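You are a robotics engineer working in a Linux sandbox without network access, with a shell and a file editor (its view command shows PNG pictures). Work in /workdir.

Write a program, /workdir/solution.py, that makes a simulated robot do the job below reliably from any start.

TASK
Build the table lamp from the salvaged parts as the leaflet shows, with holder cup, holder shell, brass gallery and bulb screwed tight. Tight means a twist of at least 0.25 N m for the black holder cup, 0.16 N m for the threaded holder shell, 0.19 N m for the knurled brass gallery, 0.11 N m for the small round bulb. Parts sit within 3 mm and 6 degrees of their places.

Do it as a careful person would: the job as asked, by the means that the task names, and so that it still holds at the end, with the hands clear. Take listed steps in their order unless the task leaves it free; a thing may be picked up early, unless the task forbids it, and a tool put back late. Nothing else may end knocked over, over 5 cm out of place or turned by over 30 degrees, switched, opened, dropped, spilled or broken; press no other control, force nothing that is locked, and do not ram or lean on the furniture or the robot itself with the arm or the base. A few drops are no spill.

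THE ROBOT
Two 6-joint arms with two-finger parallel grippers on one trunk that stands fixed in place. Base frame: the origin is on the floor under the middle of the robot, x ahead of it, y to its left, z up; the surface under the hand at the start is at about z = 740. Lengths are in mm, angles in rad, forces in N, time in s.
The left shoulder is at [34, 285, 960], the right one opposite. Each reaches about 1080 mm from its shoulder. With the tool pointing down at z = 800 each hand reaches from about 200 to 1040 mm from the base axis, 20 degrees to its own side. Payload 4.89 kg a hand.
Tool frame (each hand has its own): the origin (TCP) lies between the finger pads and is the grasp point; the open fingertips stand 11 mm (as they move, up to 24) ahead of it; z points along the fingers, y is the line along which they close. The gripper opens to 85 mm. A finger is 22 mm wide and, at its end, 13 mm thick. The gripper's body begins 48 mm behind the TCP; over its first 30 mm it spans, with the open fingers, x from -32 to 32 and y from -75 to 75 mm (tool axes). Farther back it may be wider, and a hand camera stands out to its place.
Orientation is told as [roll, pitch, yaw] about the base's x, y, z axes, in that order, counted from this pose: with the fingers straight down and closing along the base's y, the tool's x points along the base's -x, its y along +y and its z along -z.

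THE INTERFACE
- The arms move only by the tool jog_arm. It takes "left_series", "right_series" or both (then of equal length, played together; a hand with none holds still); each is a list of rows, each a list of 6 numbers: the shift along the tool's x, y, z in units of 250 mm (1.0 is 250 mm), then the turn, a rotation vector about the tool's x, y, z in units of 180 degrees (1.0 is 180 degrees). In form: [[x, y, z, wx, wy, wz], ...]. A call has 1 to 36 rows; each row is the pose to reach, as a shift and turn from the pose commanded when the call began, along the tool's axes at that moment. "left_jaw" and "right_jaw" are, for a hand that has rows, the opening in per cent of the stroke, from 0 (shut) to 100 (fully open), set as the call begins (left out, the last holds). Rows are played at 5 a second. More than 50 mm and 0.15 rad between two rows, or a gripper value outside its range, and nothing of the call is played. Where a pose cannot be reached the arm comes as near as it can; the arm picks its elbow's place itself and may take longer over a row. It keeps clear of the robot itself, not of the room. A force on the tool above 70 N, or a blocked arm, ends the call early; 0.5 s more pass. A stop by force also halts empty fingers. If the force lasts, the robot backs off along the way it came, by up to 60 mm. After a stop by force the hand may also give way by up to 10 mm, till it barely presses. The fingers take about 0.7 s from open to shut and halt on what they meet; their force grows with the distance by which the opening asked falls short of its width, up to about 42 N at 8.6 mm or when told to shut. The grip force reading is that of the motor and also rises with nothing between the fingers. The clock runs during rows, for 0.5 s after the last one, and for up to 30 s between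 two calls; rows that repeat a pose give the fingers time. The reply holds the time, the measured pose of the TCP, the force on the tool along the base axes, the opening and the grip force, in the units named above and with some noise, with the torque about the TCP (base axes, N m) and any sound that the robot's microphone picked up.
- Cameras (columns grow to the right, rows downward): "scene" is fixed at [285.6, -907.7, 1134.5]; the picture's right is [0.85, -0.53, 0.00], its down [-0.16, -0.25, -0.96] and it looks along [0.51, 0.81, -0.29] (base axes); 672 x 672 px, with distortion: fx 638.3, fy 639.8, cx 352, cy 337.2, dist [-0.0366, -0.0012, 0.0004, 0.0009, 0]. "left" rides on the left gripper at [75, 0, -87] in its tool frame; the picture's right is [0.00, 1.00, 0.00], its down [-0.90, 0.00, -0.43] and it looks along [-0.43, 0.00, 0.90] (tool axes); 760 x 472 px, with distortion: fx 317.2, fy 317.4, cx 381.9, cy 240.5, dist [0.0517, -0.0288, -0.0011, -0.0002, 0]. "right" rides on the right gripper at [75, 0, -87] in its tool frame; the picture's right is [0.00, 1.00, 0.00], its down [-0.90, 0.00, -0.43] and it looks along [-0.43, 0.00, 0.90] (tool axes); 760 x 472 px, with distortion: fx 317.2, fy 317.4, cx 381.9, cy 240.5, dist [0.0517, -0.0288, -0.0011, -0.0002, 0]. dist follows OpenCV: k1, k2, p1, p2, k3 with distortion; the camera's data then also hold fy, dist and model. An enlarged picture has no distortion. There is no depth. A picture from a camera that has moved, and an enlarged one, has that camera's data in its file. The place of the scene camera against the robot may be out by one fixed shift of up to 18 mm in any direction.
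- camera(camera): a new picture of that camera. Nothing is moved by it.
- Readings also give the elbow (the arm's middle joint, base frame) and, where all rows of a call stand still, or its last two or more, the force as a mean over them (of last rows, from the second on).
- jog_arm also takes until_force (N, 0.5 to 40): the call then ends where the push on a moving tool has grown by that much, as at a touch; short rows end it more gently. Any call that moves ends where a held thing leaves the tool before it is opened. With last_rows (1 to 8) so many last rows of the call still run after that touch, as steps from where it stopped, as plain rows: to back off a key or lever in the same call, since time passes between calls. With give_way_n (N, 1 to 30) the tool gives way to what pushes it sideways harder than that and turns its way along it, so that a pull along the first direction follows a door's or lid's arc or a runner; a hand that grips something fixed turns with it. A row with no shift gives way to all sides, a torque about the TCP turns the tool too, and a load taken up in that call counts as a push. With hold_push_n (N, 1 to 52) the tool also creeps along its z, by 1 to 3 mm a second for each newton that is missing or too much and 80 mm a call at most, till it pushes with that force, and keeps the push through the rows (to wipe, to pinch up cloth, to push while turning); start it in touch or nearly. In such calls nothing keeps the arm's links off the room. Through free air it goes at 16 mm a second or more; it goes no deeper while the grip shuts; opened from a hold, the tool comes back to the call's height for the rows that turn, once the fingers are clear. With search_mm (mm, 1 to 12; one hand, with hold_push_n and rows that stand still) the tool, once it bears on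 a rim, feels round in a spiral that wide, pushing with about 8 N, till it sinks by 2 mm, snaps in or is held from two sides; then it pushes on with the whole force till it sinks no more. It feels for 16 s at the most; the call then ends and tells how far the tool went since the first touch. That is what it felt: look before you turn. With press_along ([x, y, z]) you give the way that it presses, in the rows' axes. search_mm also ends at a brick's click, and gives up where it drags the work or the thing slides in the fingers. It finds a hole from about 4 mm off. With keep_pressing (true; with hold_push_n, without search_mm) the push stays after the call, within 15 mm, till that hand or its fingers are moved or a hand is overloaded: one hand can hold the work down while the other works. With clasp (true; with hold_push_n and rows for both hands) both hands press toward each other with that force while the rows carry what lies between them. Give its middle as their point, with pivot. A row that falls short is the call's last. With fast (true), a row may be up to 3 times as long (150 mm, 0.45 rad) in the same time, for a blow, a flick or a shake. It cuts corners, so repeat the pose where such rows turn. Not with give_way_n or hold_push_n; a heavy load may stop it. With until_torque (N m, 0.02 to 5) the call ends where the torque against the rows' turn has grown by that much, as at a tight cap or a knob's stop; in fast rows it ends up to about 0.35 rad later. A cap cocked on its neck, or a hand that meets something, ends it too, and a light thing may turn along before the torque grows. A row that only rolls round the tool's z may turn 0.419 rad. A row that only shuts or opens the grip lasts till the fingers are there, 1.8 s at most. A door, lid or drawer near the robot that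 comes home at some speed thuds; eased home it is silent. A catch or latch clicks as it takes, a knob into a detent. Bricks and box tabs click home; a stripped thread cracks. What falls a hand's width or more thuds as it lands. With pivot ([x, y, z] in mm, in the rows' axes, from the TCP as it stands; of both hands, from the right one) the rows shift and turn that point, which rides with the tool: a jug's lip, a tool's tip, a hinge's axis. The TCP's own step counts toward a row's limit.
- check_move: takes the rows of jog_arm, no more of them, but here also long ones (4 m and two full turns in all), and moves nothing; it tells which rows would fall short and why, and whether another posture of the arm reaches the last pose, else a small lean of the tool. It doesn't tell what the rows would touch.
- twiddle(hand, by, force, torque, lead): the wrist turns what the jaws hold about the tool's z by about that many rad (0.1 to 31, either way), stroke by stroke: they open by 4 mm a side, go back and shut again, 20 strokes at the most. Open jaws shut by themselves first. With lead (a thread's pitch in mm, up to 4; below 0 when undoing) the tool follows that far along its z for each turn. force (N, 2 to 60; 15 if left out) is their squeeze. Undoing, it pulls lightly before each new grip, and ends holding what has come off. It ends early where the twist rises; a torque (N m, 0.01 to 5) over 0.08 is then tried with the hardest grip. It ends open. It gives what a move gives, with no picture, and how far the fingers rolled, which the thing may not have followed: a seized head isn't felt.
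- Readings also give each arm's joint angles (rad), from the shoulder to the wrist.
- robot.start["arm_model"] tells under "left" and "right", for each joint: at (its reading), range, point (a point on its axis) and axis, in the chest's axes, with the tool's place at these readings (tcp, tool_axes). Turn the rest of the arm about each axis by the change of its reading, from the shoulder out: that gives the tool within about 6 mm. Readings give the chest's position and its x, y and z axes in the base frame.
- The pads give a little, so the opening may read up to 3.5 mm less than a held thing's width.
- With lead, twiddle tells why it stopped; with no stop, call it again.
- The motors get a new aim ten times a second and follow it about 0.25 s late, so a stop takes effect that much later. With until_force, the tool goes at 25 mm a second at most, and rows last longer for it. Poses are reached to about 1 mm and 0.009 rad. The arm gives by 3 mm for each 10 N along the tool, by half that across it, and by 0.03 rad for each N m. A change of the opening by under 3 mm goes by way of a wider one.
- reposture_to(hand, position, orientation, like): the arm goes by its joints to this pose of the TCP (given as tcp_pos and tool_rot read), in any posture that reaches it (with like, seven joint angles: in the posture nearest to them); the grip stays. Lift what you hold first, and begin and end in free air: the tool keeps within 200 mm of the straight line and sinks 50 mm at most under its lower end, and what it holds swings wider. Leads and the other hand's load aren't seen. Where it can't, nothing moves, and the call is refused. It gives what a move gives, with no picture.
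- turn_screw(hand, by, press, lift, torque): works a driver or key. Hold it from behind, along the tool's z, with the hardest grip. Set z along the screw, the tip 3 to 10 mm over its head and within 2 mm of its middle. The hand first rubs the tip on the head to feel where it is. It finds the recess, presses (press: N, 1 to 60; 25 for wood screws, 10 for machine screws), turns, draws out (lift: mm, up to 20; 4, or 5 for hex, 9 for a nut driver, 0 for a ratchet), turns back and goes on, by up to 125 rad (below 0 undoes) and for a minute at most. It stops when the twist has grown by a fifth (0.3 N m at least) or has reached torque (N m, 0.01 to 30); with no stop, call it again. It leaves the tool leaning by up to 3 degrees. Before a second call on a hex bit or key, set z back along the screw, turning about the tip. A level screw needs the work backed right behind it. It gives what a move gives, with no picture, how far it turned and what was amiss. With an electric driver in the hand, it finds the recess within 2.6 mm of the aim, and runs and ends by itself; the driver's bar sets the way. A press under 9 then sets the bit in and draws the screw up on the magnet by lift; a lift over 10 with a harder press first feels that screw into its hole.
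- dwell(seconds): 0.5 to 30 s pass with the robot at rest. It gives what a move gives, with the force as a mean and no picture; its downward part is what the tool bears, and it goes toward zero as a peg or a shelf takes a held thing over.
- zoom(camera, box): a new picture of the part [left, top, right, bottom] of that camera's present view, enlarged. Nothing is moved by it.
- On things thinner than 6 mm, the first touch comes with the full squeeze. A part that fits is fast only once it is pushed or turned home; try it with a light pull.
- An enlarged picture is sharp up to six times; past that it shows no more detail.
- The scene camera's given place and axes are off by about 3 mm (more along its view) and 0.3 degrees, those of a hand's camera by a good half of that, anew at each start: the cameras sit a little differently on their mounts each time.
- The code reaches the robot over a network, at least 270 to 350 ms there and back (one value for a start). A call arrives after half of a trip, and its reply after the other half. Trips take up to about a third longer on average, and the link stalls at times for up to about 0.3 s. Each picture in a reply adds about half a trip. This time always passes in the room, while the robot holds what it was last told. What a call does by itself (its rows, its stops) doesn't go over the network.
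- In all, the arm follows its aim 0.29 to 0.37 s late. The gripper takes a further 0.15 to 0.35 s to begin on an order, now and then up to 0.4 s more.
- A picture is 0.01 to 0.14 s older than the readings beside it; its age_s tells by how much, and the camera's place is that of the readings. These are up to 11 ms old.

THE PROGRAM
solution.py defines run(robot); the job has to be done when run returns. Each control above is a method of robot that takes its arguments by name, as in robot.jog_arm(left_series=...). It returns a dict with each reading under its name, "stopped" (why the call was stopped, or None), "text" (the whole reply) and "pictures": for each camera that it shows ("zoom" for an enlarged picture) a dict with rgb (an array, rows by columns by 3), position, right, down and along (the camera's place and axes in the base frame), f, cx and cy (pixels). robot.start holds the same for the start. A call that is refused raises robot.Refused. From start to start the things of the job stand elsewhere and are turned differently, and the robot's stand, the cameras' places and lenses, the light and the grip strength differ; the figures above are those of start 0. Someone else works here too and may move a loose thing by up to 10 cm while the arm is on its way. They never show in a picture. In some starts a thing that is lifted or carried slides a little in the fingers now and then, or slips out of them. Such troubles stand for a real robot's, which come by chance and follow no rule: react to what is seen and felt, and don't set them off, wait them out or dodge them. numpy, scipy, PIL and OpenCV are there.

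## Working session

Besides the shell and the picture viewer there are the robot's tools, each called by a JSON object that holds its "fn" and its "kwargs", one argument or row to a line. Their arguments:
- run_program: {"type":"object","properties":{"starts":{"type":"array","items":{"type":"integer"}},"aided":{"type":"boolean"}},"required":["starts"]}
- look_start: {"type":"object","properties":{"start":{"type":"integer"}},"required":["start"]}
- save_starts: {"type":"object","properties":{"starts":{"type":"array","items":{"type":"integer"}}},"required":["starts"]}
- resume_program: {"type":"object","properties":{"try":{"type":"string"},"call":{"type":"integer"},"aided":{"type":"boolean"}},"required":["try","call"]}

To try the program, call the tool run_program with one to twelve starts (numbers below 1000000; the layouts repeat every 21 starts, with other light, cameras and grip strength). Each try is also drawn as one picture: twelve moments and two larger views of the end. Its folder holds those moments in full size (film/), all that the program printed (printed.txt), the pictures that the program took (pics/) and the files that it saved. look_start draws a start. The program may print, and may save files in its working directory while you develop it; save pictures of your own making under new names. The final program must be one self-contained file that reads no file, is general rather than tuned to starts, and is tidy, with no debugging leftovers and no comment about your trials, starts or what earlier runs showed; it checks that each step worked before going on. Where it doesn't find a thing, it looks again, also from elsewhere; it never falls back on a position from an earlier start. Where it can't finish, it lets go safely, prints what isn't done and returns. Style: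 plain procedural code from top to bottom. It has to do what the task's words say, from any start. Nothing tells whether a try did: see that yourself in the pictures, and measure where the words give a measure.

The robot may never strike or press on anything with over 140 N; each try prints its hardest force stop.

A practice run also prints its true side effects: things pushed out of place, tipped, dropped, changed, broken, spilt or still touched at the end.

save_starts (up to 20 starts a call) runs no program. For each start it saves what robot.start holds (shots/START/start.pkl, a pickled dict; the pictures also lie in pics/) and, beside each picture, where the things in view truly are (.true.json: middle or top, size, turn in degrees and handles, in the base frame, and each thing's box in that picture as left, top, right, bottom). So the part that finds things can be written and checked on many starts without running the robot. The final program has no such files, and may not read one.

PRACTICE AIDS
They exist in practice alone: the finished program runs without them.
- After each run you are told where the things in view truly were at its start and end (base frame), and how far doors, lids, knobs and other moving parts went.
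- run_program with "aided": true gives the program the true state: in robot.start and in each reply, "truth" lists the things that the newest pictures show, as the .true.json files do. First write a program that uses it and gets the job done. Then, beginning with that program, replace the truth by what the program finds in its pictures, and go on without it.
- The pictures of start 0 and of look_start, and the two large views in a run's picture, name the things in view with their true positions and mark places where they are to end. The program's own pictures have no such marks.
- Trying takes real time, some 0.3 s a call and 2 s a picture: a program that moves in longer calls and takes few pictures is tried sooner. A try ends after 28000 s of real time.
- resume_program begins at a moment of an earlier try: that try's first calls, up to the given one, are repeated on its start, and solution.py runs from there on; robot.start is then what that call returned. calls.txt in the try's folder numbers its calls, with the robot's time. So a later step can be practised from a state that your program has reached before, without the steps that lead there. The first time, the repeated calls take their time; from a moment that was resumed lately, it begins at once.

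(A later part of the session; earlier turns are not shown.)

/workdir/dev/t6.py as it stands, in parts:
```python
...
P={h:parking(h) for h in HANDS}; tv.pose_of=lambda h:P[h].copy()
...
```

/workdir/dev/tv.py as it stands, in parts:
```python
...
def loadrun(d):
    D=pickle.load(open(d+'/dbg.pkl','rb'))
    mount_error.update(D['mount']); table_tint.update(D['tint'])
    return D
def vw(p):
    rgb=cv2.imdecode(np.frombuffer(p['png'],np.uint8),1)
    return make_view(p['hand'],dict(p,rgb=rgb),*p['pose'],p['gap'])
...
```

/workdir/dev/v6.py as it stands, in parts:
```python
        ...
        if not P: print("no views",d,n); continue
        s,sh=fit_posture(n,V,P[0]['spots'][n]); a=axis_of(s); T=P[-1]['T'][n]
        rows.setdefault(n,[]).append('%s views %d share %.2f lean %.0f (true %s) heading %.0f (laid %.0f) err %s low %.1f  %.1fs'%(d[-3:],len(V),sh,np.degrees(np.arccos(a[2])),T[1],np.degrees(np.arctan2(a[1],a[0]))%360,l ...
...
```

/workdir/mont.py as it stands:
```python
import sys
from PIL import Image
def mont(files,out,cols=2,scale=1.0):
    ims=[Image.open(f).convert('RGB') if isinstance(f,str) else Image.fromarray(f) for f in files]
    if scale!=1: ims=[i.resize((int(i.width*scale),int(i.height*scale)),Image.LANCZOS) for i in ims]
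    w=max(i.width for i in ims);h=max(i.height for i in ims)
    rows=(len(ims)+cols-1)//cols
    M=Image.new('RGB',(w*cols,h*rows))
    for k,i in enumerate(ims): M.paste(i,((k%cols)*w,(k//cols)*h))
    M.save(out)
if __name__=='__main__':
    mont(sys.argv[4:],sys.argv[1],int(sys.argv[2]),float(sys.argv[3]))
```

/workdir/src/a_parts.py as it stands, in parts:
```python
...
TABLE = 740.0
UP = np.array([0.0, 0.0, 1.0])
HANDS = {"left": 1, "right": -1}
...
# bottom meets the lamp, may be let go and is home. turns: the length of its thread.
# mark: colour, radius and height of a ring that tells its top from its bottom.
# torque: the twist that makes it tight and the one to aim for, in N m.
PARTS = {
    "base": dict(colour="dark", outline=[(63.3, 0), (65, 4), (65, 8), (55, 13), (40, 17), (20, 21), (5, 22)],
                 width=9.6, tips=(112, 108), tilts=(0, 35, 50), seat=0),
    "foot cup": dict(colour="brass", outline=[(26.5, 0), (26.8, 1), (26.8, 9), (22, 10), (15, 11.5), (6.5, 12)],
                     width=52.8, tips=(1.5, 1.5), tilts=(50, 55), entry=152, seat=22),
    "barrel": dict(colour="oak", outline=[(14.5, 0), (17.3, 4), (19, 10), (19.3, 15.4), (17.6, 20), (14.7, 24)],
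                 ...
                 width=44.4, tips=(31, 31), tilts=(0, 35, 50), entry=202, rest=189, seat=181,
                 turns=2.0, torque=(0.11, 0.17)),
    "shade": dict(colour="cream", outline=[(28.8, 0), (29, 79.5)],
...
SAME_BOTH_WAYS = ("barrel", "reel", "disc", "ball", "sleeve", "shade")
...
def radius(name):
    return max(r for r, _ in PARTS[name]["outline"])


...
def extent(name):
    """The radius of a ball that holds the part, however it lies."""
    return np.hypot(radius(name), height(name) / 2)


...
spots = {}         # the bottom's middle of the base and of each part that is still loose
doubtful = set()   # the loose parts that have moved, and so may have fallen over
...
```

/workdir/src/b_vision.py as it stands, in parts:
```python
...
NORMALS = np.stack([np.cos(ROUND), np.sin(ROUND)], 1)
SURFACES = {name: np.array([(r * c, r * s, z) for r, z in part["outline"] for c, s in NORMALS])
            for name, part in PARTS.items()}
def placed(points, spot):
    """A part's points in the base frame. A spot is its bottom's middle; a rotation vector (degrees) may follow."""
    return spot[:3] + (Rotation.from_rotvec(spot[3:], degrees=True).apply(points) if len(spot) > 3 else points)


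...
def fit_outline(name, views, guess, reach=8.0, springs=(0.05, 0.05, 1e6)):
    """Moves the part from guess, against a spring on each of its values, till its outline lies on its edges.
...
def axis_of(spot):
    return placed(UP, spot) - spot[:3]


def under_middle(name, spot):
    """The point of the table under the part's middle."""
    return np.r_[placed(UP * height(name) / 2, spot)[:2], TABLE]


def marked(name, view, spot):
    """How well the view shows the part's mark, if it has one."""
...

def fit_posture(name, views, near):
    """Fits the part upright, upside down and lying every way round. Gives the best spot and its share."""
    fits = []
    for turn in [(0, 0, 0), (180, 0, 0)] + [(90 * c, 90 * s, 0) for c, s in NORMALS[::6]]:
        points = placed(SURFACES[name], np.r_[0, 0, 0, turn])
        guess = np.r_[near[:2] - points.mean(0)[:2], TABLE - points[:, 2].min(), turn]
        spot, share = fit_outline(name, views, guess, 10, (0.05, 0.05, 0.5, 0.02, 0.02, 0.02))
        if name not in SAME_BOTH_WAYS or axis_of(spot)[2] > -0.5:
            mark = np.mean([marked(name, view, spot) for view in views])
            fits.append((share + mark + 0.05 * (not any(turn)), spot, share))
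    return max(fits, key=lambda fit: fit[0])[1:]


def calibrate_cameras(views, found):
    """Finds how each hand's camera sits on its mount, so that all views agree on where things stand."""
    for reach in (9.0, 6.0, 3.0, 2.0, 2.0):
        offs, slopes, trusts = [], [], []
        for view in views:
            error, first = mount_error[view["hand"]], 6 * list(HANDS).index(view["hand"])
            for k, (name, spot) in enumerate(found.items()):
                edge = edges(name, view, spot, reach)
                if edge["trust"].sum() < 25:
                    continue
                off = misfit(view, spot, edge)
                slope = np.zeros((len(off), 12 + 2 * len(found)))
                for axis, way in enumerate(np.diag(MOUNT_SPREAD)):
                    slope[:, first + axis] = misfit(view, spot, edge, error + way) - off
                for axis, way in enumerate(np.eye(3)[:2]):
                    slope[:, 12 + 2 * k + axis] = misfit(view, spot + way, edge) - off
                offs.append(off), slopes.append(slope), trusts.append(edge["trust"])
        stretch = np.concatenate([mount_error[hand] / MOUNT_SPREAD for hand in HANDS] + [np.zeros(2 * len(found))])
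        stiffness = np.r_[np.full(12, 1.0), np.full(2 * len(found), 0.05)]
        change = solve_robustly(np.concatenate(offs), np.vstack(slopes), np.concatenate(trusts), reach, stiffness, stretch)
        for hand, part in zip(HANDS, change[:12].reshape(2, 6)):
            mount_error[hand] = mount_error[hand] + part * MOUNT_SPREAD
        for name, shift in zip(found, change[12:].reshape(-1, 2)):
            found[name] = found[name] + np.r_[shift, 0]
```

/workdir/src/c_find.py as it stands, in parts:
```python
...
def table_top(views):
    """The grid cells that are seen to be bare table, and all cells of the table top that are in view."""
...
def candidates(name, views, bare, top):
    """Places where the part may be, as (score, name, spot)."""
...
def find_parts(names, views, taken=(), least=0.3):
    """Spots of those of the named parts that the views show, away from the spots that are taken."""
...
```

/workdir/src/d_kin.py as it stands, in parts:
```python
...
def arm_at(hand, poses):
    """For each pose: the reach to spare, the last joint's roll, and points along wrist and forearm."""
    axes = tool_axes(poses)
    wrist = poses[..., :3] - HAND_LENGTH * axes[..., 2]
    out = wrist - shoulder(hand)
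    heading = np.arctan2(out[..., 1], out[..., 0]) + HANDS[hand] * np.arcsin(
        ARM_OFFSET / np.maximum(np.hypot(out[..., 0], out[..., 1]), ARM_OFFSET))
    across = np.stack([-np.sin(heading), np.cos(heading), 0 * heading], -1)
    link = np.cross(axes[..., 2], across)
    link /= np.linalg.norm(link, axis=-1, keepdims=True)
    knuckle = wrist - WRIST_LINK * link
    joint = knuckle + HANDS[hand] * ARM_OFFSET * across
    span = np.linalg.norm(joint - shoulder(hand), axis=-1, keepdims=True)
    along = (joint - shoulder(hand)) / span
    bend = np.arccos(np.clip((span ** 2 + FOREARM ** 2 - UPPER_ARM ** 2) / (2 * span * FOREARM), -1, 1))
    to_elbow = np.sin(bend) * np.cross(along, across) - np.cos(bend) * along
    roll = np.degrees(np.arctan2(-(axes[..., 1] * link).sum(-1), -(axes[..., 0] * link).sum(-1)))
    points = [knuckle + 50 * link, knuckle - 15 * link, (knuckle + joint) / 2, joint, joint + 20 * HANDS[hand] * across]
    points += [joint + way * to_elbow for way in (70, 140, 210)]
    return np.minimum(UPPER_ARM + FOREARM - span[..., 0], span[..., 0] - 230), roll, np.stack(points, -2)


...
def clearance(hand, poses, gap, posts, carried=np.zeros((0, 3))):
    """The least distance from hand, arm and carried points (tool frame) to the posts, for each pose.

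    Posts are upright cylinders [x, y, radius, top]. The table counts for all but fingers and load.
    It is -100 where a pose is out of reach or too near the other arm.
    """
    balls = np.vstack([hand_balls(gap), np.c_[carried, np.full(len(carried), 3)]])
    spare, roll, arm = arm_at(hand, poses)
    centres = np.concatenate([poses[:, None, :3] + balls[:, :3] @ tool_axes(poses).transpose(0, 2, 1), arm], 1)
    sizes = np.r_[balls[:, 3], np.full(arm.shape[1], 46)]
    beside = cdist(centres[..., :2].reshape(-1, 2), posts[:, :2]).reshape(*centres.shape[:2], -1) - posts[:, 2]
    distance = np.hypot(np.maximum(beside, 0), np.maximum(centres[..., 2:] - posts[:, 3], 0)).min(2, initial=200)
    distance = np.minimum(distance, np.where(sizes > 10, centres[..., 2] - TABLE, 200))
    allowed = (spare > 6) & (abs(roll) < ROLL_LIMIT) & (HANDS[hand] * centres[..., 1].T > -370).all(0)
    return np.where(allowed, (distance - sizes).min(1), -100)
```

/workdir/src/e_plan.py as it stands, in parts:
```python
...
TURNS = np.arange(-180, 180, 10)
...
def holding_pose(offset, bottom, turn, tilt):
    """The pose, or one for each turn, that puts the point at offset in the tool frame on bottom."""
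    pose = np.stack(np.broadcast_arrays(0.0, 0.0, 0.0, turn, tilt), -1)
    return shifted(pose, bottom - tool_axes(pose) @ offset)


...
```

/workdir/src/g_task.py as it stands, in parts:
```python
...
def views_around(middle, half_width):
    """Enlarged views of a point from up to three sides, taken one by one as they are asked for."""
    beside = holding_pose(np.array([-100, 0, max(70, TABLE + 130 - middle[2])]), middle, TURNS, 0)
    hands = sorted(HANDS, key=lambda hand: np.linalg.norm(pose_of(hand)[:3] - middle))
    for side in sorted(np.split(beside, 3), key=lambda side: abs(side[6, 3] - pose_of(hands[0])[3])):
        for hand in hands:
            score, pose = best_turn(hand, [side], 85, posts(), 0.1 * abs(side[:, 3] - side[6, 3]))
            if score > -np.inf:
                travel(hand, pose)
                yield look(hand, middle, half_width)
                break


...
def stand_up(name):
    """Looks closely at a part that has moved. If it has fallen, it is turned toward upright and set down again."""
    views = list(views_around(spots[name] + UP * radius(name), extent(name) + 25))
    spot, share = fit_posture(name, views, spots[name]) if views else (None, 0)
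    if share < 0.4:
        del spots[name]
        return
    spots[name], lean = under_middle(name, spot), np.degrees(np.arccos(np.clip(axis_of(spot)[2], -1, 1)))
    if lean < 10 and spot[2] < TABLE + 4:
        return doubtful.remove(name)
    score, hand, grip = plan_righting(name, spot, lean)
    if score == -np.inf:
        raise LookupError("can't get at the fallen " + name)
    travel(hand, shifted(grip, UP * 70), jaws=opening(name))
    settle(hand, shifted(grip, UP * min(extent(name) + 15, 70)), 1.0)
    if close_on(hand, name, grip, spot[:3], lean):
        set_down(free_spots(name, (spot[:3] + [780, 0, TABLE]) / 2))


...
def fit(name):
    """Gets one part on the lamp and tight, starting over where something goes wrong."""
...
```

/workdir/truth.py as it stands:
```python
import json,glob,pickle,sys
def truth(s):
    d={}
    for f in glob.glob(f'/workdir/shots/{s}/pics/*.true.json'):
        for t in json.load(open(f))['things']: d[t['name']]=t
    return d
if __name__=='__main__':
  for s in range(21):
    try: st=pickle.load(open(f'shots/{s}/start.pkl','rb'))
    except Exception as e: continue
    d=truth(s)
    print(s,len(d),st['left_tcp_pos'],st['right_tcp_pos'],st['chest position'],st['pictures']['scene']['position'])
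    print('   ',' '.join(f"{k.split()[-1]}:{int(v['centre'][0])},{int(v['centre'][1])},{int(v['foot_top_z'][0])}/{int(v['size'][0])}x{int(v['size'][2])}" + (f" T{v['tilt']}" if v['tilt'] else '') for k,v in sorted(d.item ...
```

View /tmp/a.png

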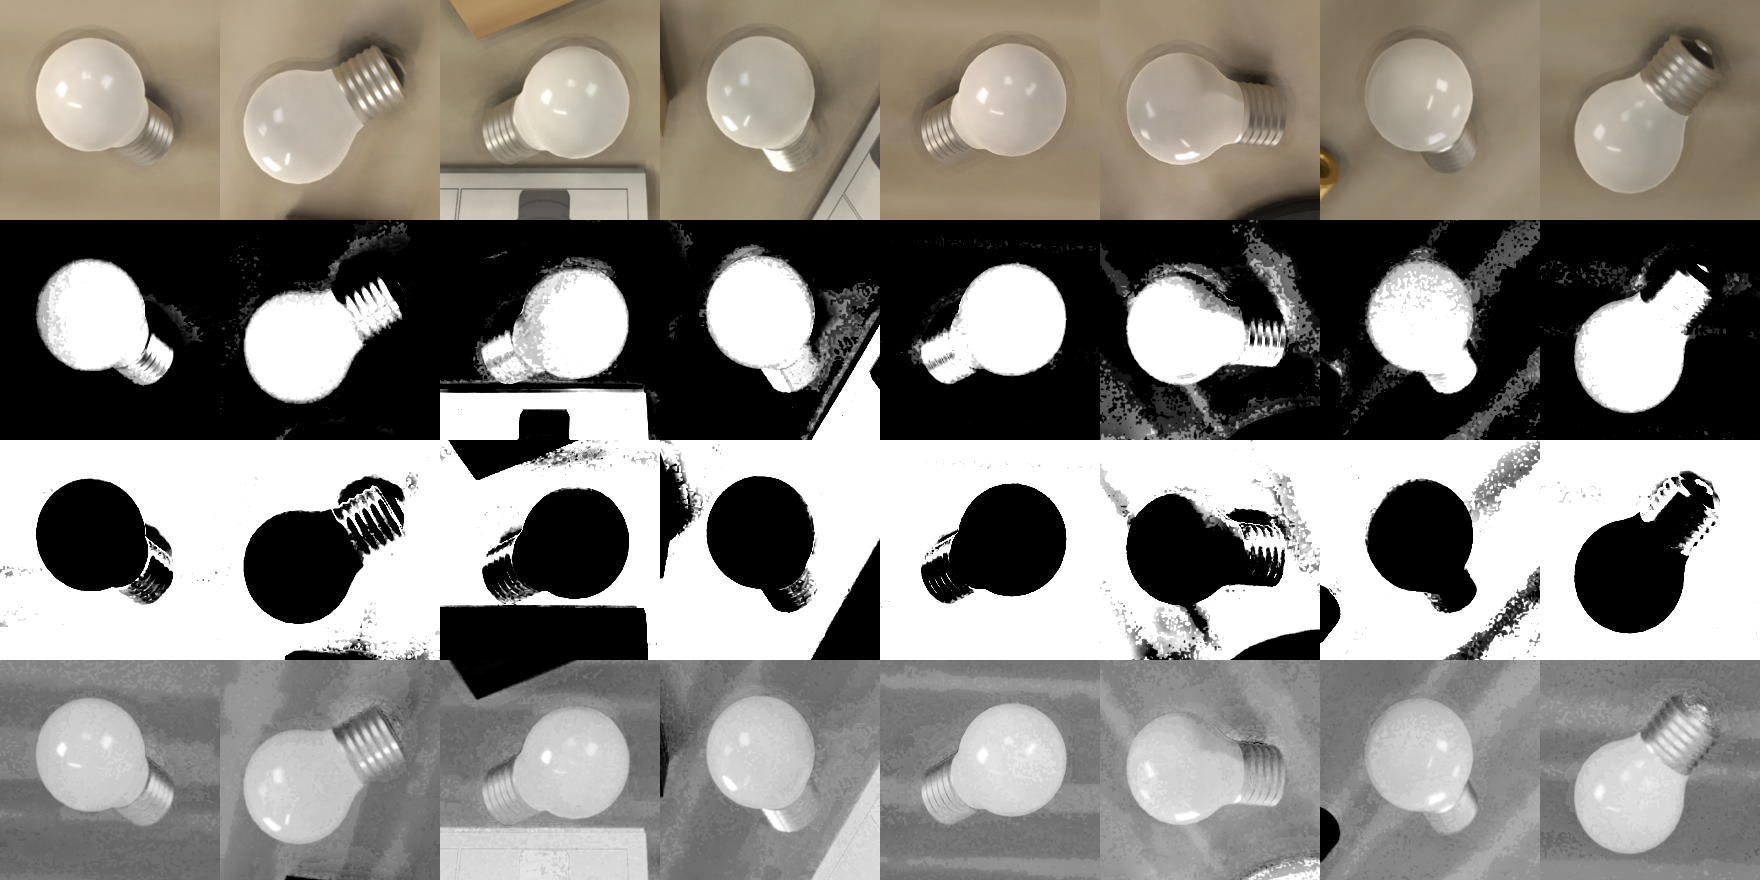

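```bash
cd /workdir && python3 - <<'E'
def sub(f,a,b,n=1):
    s=open('src/'+f).read(); assert s.count(a)>=1,(f,a); open('src/'+f,'w').write(s.replace(a,b) if n==0 else s.replace(a,b,n))
def cut(f,first,nxt,new):
    s=open('src/'+f).read(); i=s.index(first); j=s.index(nxt,i+1); open('src/'+f,'w').write(s[:i]+new+s[j:])
sub('a_parts.py','turns=2.0, torque=(0.11, 0.17)),','turns=2.0, torque=(0.11, 0.17), mark=("white", 9, 17), lying=79),')
sub('a_parts.py','''tells its top from its bottom.''','''tells its top from its bottom. lying: its lean on its side.''')
cut('b_vision.py','def fit_posture(','def calibrate_cameras(','''def fit_posture(name, views, near):
    """Fits the part upright, upside down and lying every way round. Gives the best spot and its share."""
    solid, fits = np.vstack([SURFACES[name], np.zeros(3)]), []
    for turn in [(0, 0), (180, 0), *PARTS[name].get("lying", 90) * NORMALS[::3]]:
        guess = np.r_[0, 0, 0, turn, 0]
        guess[:3] = np.r_[near[:2] - under_middle(name, guess)[:2], TABLE - placed(solid, guess)[:, 2].min()]
        spot, share = fit_outline(name, views, guess, 10, (0.05, 0.05, 0.5, 0.05, 0.05, 0.05))
        mark = np.mean([marked(name, view, spot) for view in views])
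        afloat = min(0.1 * abs(placed(solid, spot)[:, 2].min() - TABLE), 0.3)
        if name not in SAME_BOTH_WAYS or axis_of(spot)[2] > -0.5:
            fits.append((share + mark - afloat + 0.05 * (not any(turn)), spot, share))
    return max(fits, key=lambda fit: fit[0])[1:]


''')
sub('g_task.py','holding_pose(np.array([-100, 0, max(70, TABLE + 130 - middle[2])]), middle, TURNS, 0)','holding_pose(np.array([25, 0, 178]), middle, TURNS, -30)')
sub('g_task.py','''    views = list(views_around(spots[name] + UP * radius(name), extent(name) + 25))
    spot, share = fit_posture(name, views, spots[name]) if views else (None, 0)
''','''    wide = next(views_around(spots[name], 300), None)
    if wide is None:
        raise LookupError("the %s is out of reach" % name)
    spots.update(find_parts([name], [wide], taken=[spots[other] for other in spots if other != name]))
    spot, share = fit_posture(name, list(views_around(spots[name] + UP * radius(name), extent(name) + 25)), spots[name])
''')
sub('d_kin.py','''    points = [knuckle + 50 * link, knuckle - 15 * link, (knuckle + joint) / 2, joint, joint + 20 * HANDS[hand] * across]
''','''    points = [knuckle + 50 * link, knuckle - 15 * link] + [knuckle + (joint - knuckle) * way for way in (.3, .6, .9, 1.1)]
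''')
sub('d_kin.py','np.full(arm.shape[1], 46)','np.full(arm.shape[1], 56)')
E
cd dev; sed -i "s/s,sh=fit_posture(n,V,P\[0\]\['spots'\]\[n\])/s,sh=fit_posture(n,V,P[-1]['T'][n][0]+np.random.uniform(-4,4,3))/" v6.py; python3 v6.py "foot cup" gallery bulb ball shell; cat t6.py
```

```text
foot cup
   100 views 3 share 0.98 lean 180 (true 180) heading 233 (laid 70) err [-0.4  0.1] low 0.9  1.6s
   101 views 3 share 0.99 lean 180 (true 180) heading 180 (laid 270) err [0.2 1. ] low 0.8  1.6s
   108 views 3 share 0.97 lean 180 (true 180) heading 102 (laid 180) err [-0.3  0.5] low 0.9  1.6s
ball
   100 views 3 share 0.98 lean 2 (true 0) heading 315 (laid 290) err [-0.6 -0.3] low 0.8  1.6s
   101 views 3 share 0.99 lean 2 (true 180) heading 223 (laid 200) err [-0.   1.3] low 1.6  1.9s
   108 views 3 share 0.98 lean 2 (true 180) heading 232 (laid 220) err [0.3 0.3] low 0.9  1.7s
   110 views 3 share 0.96 lean 2 (true 180) heading 238 (laid 240) err [ 0.1 -0.2] low 1.7  1.8s
shell
   100 views 3 share 0.88 lean 98 (true 98) heading 38 (laid 40) err [-0.3  0. ] low -0.6  2.0s
   101 views 3 share 0.91 lean 95 (true 95) heading 103 (laid 100) err [0.4 0.7] low 0.7  2.1s
   108 views 3 share 0.82 lean 96 (true 96) heading 147 (laid 150) err [ 0.1 -0. ] low 0.4  2.0s
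   110 views 3 share 0.87 lean 94 (true 96) heading 330 (laid 330) err [ 0.7 -0.7] low 0.9  2.1s
gallery
   100 views 2 share 0.99 lean 179 (true 180) heading 237 (laid 180) err [-0.2  0.8] low 0.3  1.3s
   101 views 3 share 0.93 lean 180 (true 180) heading 14 (laid 120) err [0.9 0.9] low -0.1  2.0s
   108 views 3 share 0.92 lean 89 (true 90) heading 290 (laid 290) err [0.1 0.9] low 0.2  2.0s
   110 views 3 share 0.93 lean 179 (true 180) heading 106 (laid 280) err [-0.1 -0.3] low -0.3  1.8s
bulb
   100 views 2 share 0.87 lean 80 (true 79) heading 209 (laid 220) err [ 0.3 -1.8] low -0.8  1.2s
   101 views 2 share 0.80 lean 79 (true 78) heading 134 (laid 130) err [0.9 1.6] low 0.2  1.2s
   108 views 3 share 0.77 lean 79 (true 78) heading 136 (laid 130) err [0.7 0.4] low -0.4  1.7s
   110 views 3 share 0.72 lean 79 (true 79) heading 318 (laid 320) err [0.1 0.7] low -0.1  1.7s
# planner on the surveyed layouts, with the real clutter; with a number: that many random layouts on each table
import tv
from tv import *
reading.update(left_tcp_pos=[480,480,1100],right_tcp_pos=[480,-480,1100],left_tool_rot=[0,0,0],right_tool_rot=[0,0,0],left_finger_gap=85,right_finger_gap=85)
P={h:parking(h) for h in HANDS}; tv.pose_of=lambda h:P[h].copy()
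def go(hand,*poses,jaws=None,**k):
    for p in steps_through([P[hand],*poses],20)[::2]:
        if load.get('hand')==hand and p[0]<front[0]: out.append('OFFTABLE'); break
    P[hand]=unwound(hand,poses[-1]); 
    if jaws: reading[hand+'_finger_gap']=jaws
    return False
def set_jaws(hand,gap): reading[hand+'_finger_gap']=gap or PARTS[cur[0]]['width']
cur=[0]; front=[0]
def still(name,view): cur[0]=name; return True
def lower():
    P[load['hand']][2]-=load_spot()[2]-TABLE-PARTS[load['name']]['seat']; out.append('%s:%s%d'%(load['name'][:4],load['hand'][0],load['tilt'])); return True
_sd=tv.set_down
def set_down(places):
    n=load['name']; old=load_spot(); t='<%s %s%d'%(n,load['hand'][0],load['tilt']); _sd(places); out.append(t+' %s>'%(spots[n]-old)[:2].round())
tv.go=go; tv.set_jaws=set_jaws; tv.still_there=still; tv.look=lambda *a:0; tv.measure_load=lambda:0; tv.lower_onto_lamp=lower; tv.set_down=set_down
tv.tool_of=lambda h:(P[h][:3].copy(),tool_axes(P[h])); tv.fit_outline=lambda n,v,s,*a,**k:(s,1); tv.survey=lambda o:0
def screw(name):
    m,hand=plan_screwing(name,spots['base']); part=PARTS[name]
    over = holding_pose(grip_offset(name,0), spots["base"] + UP * (part["rest"] + height(name) + 12 - part["tips"][0]), 0, 0); over[3] = 160 - arm_at(hand, over)[1]
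    travel(hand,over); out.append('(%s%.0f)'%(hand[0],m))
    if m<0: raise LookupError('screw')
tv.screw_tight=screw
N=int(sys.argv[1]); rng=np.random.default_rng(int(sys.argv[2]))
for s in map(int,sys.argv[3:]):
    if s in STARTS: V,T=load_survey(s); calibrate_cameras(V,dict(T))
    else: D=loadrun(glob.glob('../runs/*_start%d'%s)[-1]); V=[vw(p) for p in D['pics'][:10]]; T={NAMES[k]:tspot(t) for k,t in truth(s).items() if k in NAMES}
    spots.clear(); spots.update(T); map_clutter(V); front[0]=GRID[(table_room>0).any(1).argmax(),0,0]-16
    for k in range(N+1):
        spots.clear(); built.clear(); load.clear(); out=[]; t=time.time()
        if k==0: spots.update(T)
        else:
            spots['base']=T['base']
            for n in list(PARTS)[1:]:
                while 1:
                    p=np.array([rng.uniform(front[0]+35,front[0]+400),T['base'][1]+rng.uniform(-450,450),TABLE])
                    if table_room[cell_of(p)]>radius(n)+5 and all(np.linalg.norm(p-q)>radius(n)+radius(m)+32 for m,q in spots.items()) and np.hypot(p[0]-34,abs(p[1])-285)<1080: break
                spots[n]=p
        for h in HANDS: P[h]=parking(h)
        try:
            for n in list(PARTS)[1:]: tv.fit(n)
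        except Exception as e: out.append('FAIL %r %s'%(e,spots.get(n)))
        print(s,k,' '.join(o for o in out if N==0 or o[0] in '<FO'),'%.0fs'%(time.time()-t),flush=True)
```

View /tmp/a.png

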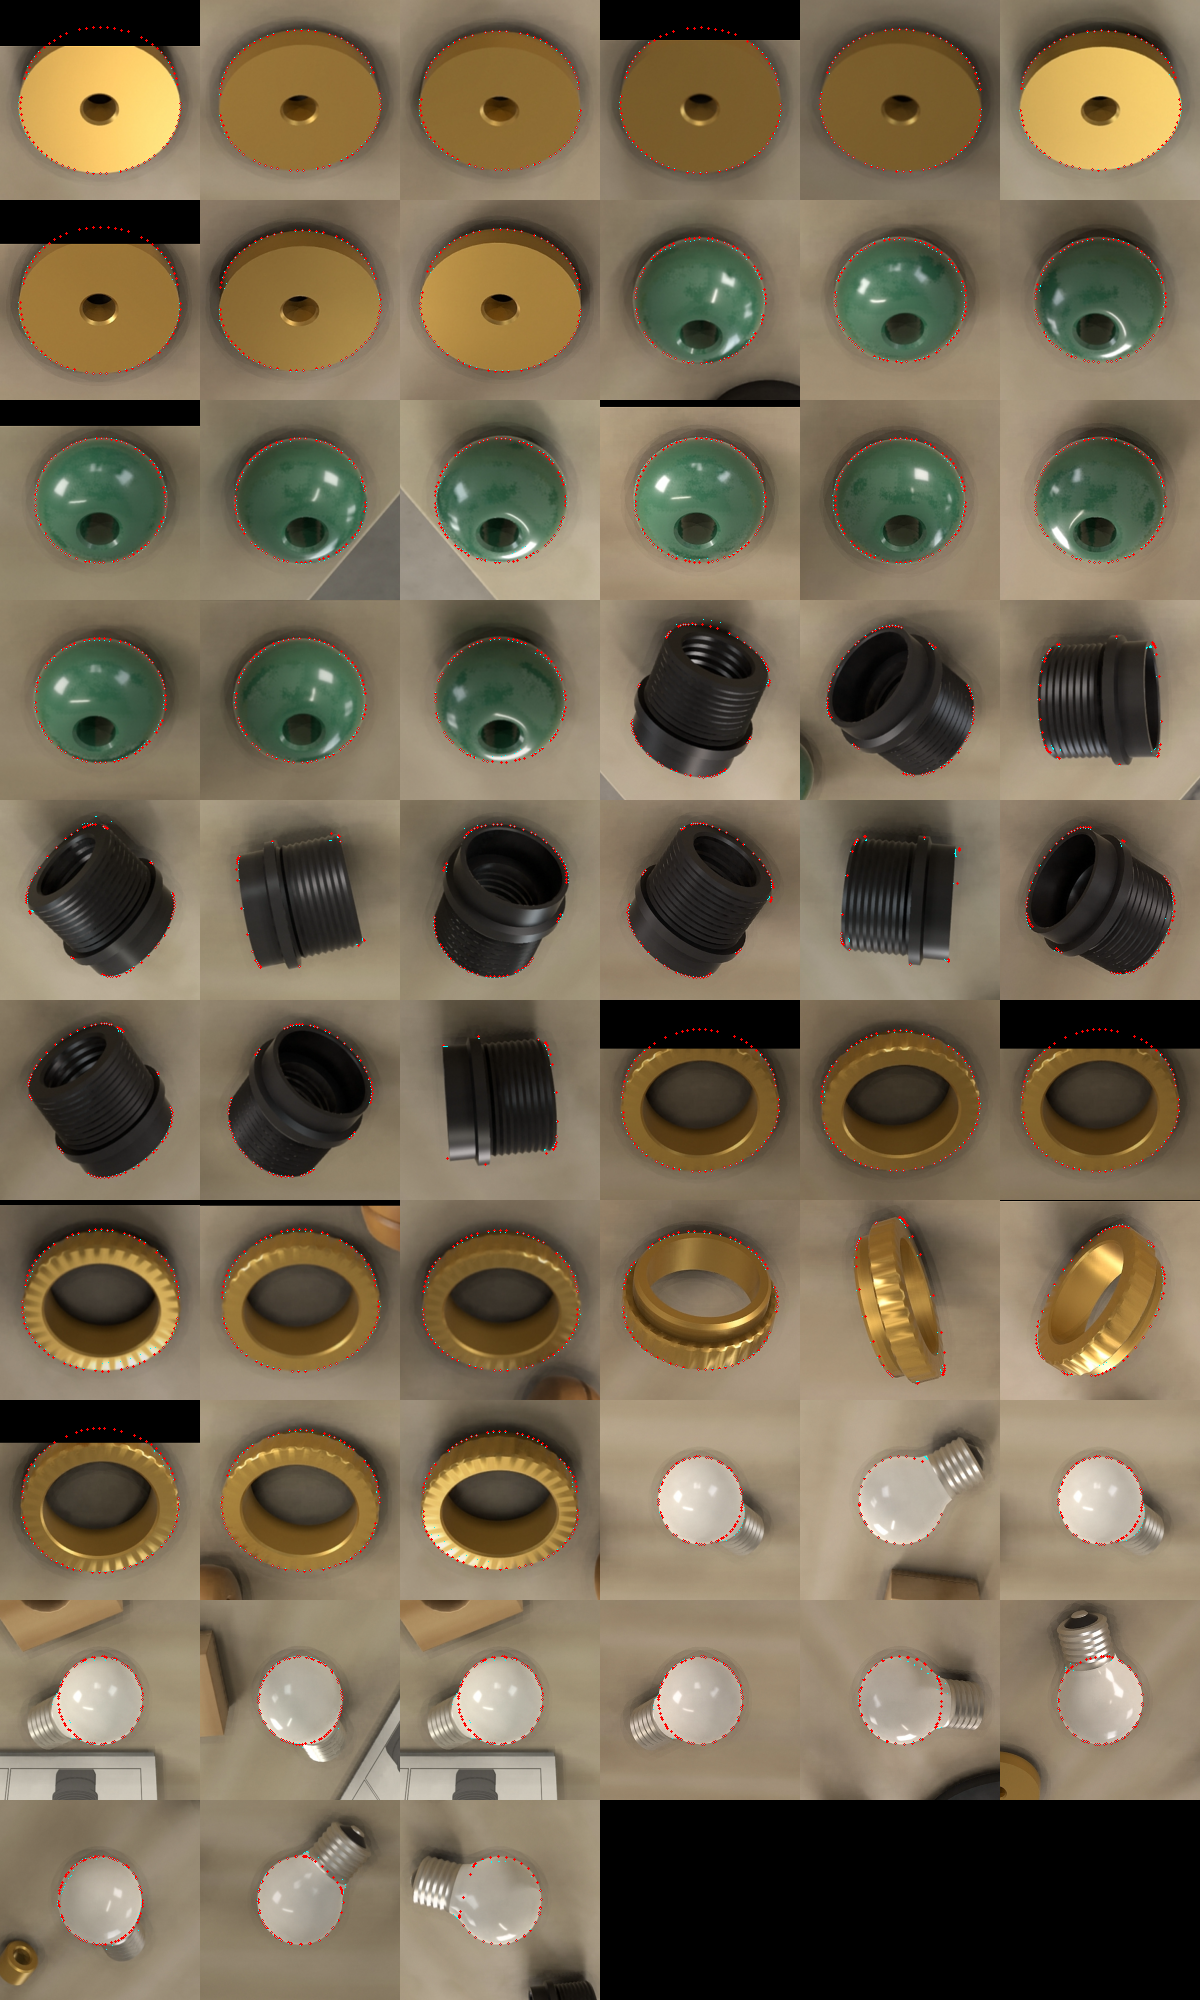

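```bash
cd /workdir/dev && cat > v8.py <<'E'
exec(open('tv.py').read())
for d in sorted(glob.glob('/workdir/runs/015_*')):
    D=loadrun(d); P=[p for p in D['pics'] if p['ctx'] and p['ctx'][0]==('data','survey')]; V=[vw(p) for p in P]; T=P[-1]['T']; table=table_top(V); print(d)
    for n in list(PARTS)[1:]:
        doubtful.clear(); doubtful.add(n); t=time.time()
        C=sorted(candidates(n,V,*table),key=lambda c:-c[0])
        who=lambda s:min(((np.linalg.norm(s[:2]-q[0][:2]),m) for m,q in T.items()))
        good=[c for c in C if who(c[2])[1]==n and who(c[2])[0]<25]; other=[(round(c[0],2),who(c[2])[1]) for c in C if who(c[2])[0]<30 and who(c[2])[1]!=n]; junk=[(round(c[0],2),c[2][:2].round().tolist()) for c in C if who(c[2])[0]>=30]
        print('  %-10s tilt %3d'%(n,T[n][1]),'true %.2f err %.1f'%(good[0][0],who(good[0][2])[0]) if good else 'MISSED','| other',other[:1],'| junk',junk[:1],'%.0fs'%(time.time()-t))
E
python3 v8.py 2>&1 | sed 's/np.float[0-9]*//g' &
sed -i 's/^tv.screw_tight=screw/tv.screw_tight=screw; tv.seen_on_lamp=lambda n:True\ndef cell_of(spot): return tuple(np.clip(np.round((spot[:2] - GRID[0, 0]) \/ CELL), 0, np.array(GRID.shape[:2]) - 1).astype(int))/; s/^tv.tool_of=/tv.stand_up=lambda n:doubtful.discard(n)\ntv.tool_of=/' t6.py; sed -i "s#D=loadrun(glob.glob('../runs/\*_start%d'%s)\[-1\])#D=loadrun([d for d in sorted(glob.glob('../runs/01[34]_*')) if int(d.split('start')[1])%21==s][-1])#" t6.py; python3 t6.py 0 0 $(seq 0 20) > /tmp/t6.txt 2>&1; wait; cut -c1-250 /tmp/t6.txt
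```

```text
Still running in the background as job /tmp/bash_jobs.1000/73ffc1ba139e (pid 4697).
```

```bash
cat /tmp/bash_jobs.1000/73ffc1ba139e/stdout /tmp/bash_jobs.1000/73ffc1ba139e/stderr | cut -c1-230
```

```text
/workdir/runs/015_start100
  foot cup   tilt 180 true 0.76 err 0.9 | other [((0.58), 'gallery')] | junk [((0.12), [1132.0, 86.0])] 15s
  barrel     tilt  90 true 0.83 err 0.5 | other [((0.29), 'wooden bulb stand')] | junk [((0.06), [981.0, 687.0])] 10s
  reel       tilt  90 true 0.39 err 3.9 | other [] | junk [] 3s
  disc       tilt  90 true 0.69 err 0.4 | other [((0.47), 'bulb')] | junk [((0.35), [1156.0, -268.0])] 16s
  ball       tilt   0 true 0.84 err 0.8 | other [] | junk [] 1s
  sleeve     tilt   0 true 0.72 err 0.5 | other [((0.4), 'foot cup')] | junk [] 16s
  holder cup tilt  90 true 0.74 err 0.9 | other [((0.45), 'shell')] | junk [((0.21), [834.0, -90.0])] 17s
  insert     tilt  90 true 0.69 err 0.6 | other [((0.36), 'disc')] | junk [((0.35), [1161.0, -269.0])] 15s
  shell      tilt  98 true 0.48 err 0.4 | other [((0.25), 'holder cup')] | junk [((0.23), [918.0, -81.0])] 12s
  gallery    tilt 180 true 0.84 err 1.0 | other [((0.58), 'foot cup')] | junk [((0.1), [1112.0, 88.0])] 15s
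  bulb       tilt  79 true 0.76 err 1.9 | other [((0.25), 'disc')] | junk [((0.3), [1111.0, 116.0])] 13s
  shade      tilt  90 true 0.30 err 14.4 | other [] | junk [((0.14), [1209.0, 217.0])] 8s
/workdir/runs/015_start101
  foot cup   tilt 180 true 0.86 err 2.0 | other [((0.47), 'gallery')] | junk [((0.06), [802.0, 661.0])] 13s
  barrel     tilt  90 true 0.75 err 0.8 | other [((0.23), 'wooden bulb stand')] | junk [((0.06), [935.0, 691.0])] 7s
  reel       tilt  90 true 0.57 err 2.0 | other [] | junk [] 2s
  disc       tilt  90 true 0.69 err 1.1 | other [((0.43), 'bulb')] | junk [((0.38), [1036.0, 92.0])] 13s
  ball       tilt 180 true 0.84 err 1.2 | other [] | junk [((0.07), [731.0, -148.0])] 2s
  sleeve     tilt  90 true 0.54 err 1.0 | other [((0.42), 'gallery')] | junk [] 14s
  holder cup tilt  90 true 0.45 err 3.3 | other [((0.45), 'shell')] | junk [((0.21), [730.0, -141.0])] 14s
  insert     tilt  90 true 0.67 err 0.5 | other [((0.43), 'disc')] | junk [((0.33), [1035.0, -223.0])] 15s
  shell      tilt  95 true 0.47 err 2.0 | other [((0.23), 'holder cup')] | junk [((0.26), [1050.0, -261.0])] 19s
  gallery    tilt 180 true 0.77 err 2.0 | other [((0.53), 'foot cup')] | junk [((0.15), [1043.0, 54.0])] 20s
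  bulb       tilt  78 true 0.67 err 2.5 | other [((0.15), 'insert')] | junk [((0.27), [1050.0, 97.0])] 20s
  shade      tilt  90 true 0.30 err 16.9 | other [] | junk [((0.18), [1247.0, 522.0])] 11s
/workdir/runs/015_start108
  foot cup   tilt 180 true 0.87 err 1.0 | other [((0.54), 'gallery')] | junk [((0.16), [757.0, 616.0])] 12s
  barrel     tilt  90 true 0.78 err 0.7 | other [((0.27), 'wooden bulb stand')] | junk [((0.14), [940.0, 645.0])] 14s
  reel       tilt  90 true 0.56 err 1.6 | other [] | junk [((0.17), [925.0, 626.0])] 9s
  disc       tilt  90 true 0.73 err 0.3 | other [((0.42), 'bulb')] | junk [((0.32), [1077.0, 138.0])] 19s
  ball       tilt 180 true 0.82 err 0.7 | other [] | junk [((0.08), [698.0, -140.0])] 7s
  sleeve     tilt  90 true 0.68 err 0.6 | other [((0.37), 'foot cup')] | junk [((0.32), [773.0, 628.0])] 18s
  holder cup tilt  90 true 0.75 err 0.5 | other [((0.42), 'shell')] | junk [((0.22), [988.0, -199.0])] 20s
  insert     tilt  90 true 0.70 err 0.3 | other [((0.49), 'bulb')] | junk [((0.36), [969.0, -235.0])] 16s
  shell      tilt  96 true 0.43 err 1.3 | other [((0.27), 'holder cup')] | junk [((0.3), [990.0, -204.0])] 19s
  gallery    tilt  90 true 0.62 err 0.6 | other [((0.56), 'foot cup')] | junk [((0.11), [764.0, 611.0])] 15s
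  bulb       tilt  78 true 0.72 err 0.2 | other [((0.14), 'disc')] | junk [((0.21), [1082.0, 138.0])] 19s
  shade      tilt  90 true 0.26 err 17.3 | other [] | junk [] 5s
/workdir/runs/015_start110
  foot cup   tilt   0 true 0.87 err 0.8 | other [((0.46), 'gallery')] | junk [] 14s
  barrel     tilt  90 true 0.82 err 0.9 | other [((0.34), 'wooden bulb stand')] | junk [] 11s
  reel       tilt  90 true 0.55 err 1.8 | other [] | junk [] 3s
  disc       tilt  90 true 0.61 err 1.2 | other [((0.35), 'insert')] | junk [((0.42), [972.0, 148.0])] 17s
  ball       tilt 180 true 0.83 err 0.8 | other [] | junk [((0.1), [815.0, 81.0])] 3s
  sleeve     tilt  90 true 0.43 err 4.8 | other [((0.37), 'gallery')] | junk [] 19s
  holder cup tilt  90 true 0.58 err 0.3 | other [((0.36), 'shell')] | junk [((0.17), [900.0, 45.0])] 18s
  insert     tilt  90 true 0.55 err 0.9 | other [((0.32), 'bulb')] | junk [((0.3), [1060.0, -230.0])] 17s
  shell      tilt  96 true 0.32 err 8.4 | other [((0.23), 'holder cup')] | junk [((0.27), [816.0, 77.0])] 16s
  gallery    tilt 180 true 0.74 err 0.2 | other [((0.52), 'foot cup')] | junk [((0.09), [822.0, -167.0])] 17s
  bulb       tilt  79 true 0.66 err 13.0 | other [((0.18), 'disc')] | junk [((0.2), [988.0, 151.0])] 17s
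  shade      tilt  90 true 0.28 err 14.3 | other [] | junk [((0.13), [1113.0, 252.0])] 7s
0 0 foot:r50 barr:r40 reel:r40 disc:r0 ball:r0 slee:r0 hold:r0 (r49) inse:r0 shel:r35 (r38) gall:r0 (r41) bulb:r0 (r19) shad:r35 17s
1 0 foot:l50 barr:l40 reel:l40 disc:r0 ball:r0 slee:r35 hold:r0 (r47) inse:r0 shel:r0 (r36) gall:r0 (r39) bulb:r35 (r17) shad:r35 16s
2 0 foot:l50 barr:r40 reel:r40 disc:r0 ball:r0 slee:r0 hold:r0 (r63) inse:r0 shel:r0 (r52) gall:r0 (r55) bulb:r0 (r32) shad:r0 15s
3 0 foot:r50 barr:r40 reel:l40 disc:r0 ball:r0 slee:r0 hold:r0 (r133) inse:r0 shel:r35 (r144) gall:r0 (r144) bulb:r0 (r144) shad:r0 13s
4 0 foot:l50 barr:l40 reel:l40 disc:r0 ball:l0 slee:l0 hold:r0 (r107) inse:r0 shel:l0 (r95) gall:r0 (r98) bulb:l0 (r74) shad:r0 13s
5 0 <base l0 [-154.  -95.]> foot:l50 barr:r40 reel:l40 disc:l0 ball:r0 slee:l0 hold:r35 (r138) inse:l0 shel:l0 (r126) gall:r0 (r129) bulb:l0 (r104) shad:r0 14s
6 0 foot:l50 barr:r40 reel:r40 disc:l0 ball:r35 slee:r35 hold:r0 (r108) inse:r0 shel:l0 (r97) gall:r0 (r100) bulb:l0 (r75) shad:r0 9s
7 0 <base l0 [-34.   4.]> foot:l50 barr:l40 reel:l40 disc:l50 <shade r35 [-28.   5.]> ball:r35 slee:l0 hold:r35 (l61) inse:r35 shel:l0 (l50) gall:l35 (l53) bulb:l0 (l30) shad:r35 13s
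8 0 foot:l50 barr:r40 reel:l40 disc:l0 ball:r0 slee:l35 hold:r0 (r83) inse:l0 shel:l0 (r72) gall:r0 (r75) bulb:l35 (r52) shad:r0 11s
9 0 foot:r50 barr:r40 reel:l40 disc:r0 ball:l0 slee:l0 hold:l0 (l121) inse:l0 shel:l0 (l144) gall:r0 (l144) bulb:l0 (l144) shad:l0 10s
10 0 <base l0 [-23.  -5.]> foot:l50 barr:l40 reel:l40 disc:r0 ball:l0 slee:l0 hold:r35 (l54) inse:r0 shel:l0 (l43) gall:l0 (l46) bulb:l35 (l23) shad:r35 12s
11 0 foot:l50 barr:r40 reel:r40 disc:l0 ball:l0 slee:l0 hold:r0 (r57) inse:r0 shel:l0 (r46) gall:r0 (r49) bulb:l35 (r26) shad:r35 12s
12 0 foot:l50 barr:r40 reel:l40 disc:r0 ball:r0 slee:l35 hold:r0 (r130) inse:r0 shel:r35 (r144) gall:r0 (r144) bulb:r0 (r135) shad:r35 10s
13 0 foot:l50 barr:r40 reel:r40 disc:r0 ball:l0 slee:l0 hold:r0 (r124) inse:r0 shel:l0 (r144) gall:r0 (r144) bulb:l0 (r125) shad:r0 12s
14 0 foot:l50 barr:l40 reel:l40 disc:r35 ball:l0 slee:l0 hold:l0 (r83) inse:r0 shel:l0 (r72) gall:r0 (r75) bulb:l0 (r51) shad:r0 15s
15 0 foot:l50 OFFTABLE barr:r40 reel:l40 disc:l35 ball:l0 slee:l35 hold:r0 (r107) inse:r0 shel:l0 (r95) gall:r0 (r98) bulb:l0 (r74) shad:r0 14s
16 0 <base r0 [-42. -41.]> foot:l50 barr:r40 reel:r40 disc:r0 ball:r35 slee:l35 hold:r0 (r57) inse:r35 shel:r35 (r46) gall:r35 (r49) bulb:l35 (r26) shad:r35 14s
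17 0 foot:l50 barr:r40 reel:r40 disc:r50 ball:r0 slee:l35 hold:r0 (r138) inse:r0 shel:l35 (r126) gall:r0 (r129) bulb:l35 (r104) shad:r0 15s
18 0 foot:l50 barr:r40 reel:l40 disc:r0 ball:l35 slee:r0 hold:r0 (r100) inse:r0 shel:r35 (r89) gall:r0 (r92) bulb:r50 (r67) shad:r35 11s
19 0 foot:r50 OFFTABLE barr:r40 reel:l40 disc:r0 ball:l0 OFFTABLE OFFTABLE slee:l35 hold:r0 (r101) inse:r0 shel:l0 (r129) gall:r0 (r129) bulb:r0 (r110) shad:r0 11s
20 0 foot:r50 barr:r40 reel:l40 disc:l0 ball:r0 slee:l0 hold:l0 (r113) inse:r0 shel:l0 (r139) gall:r0 (r138) bulb:r0 (r144) shad:l35 15s
```

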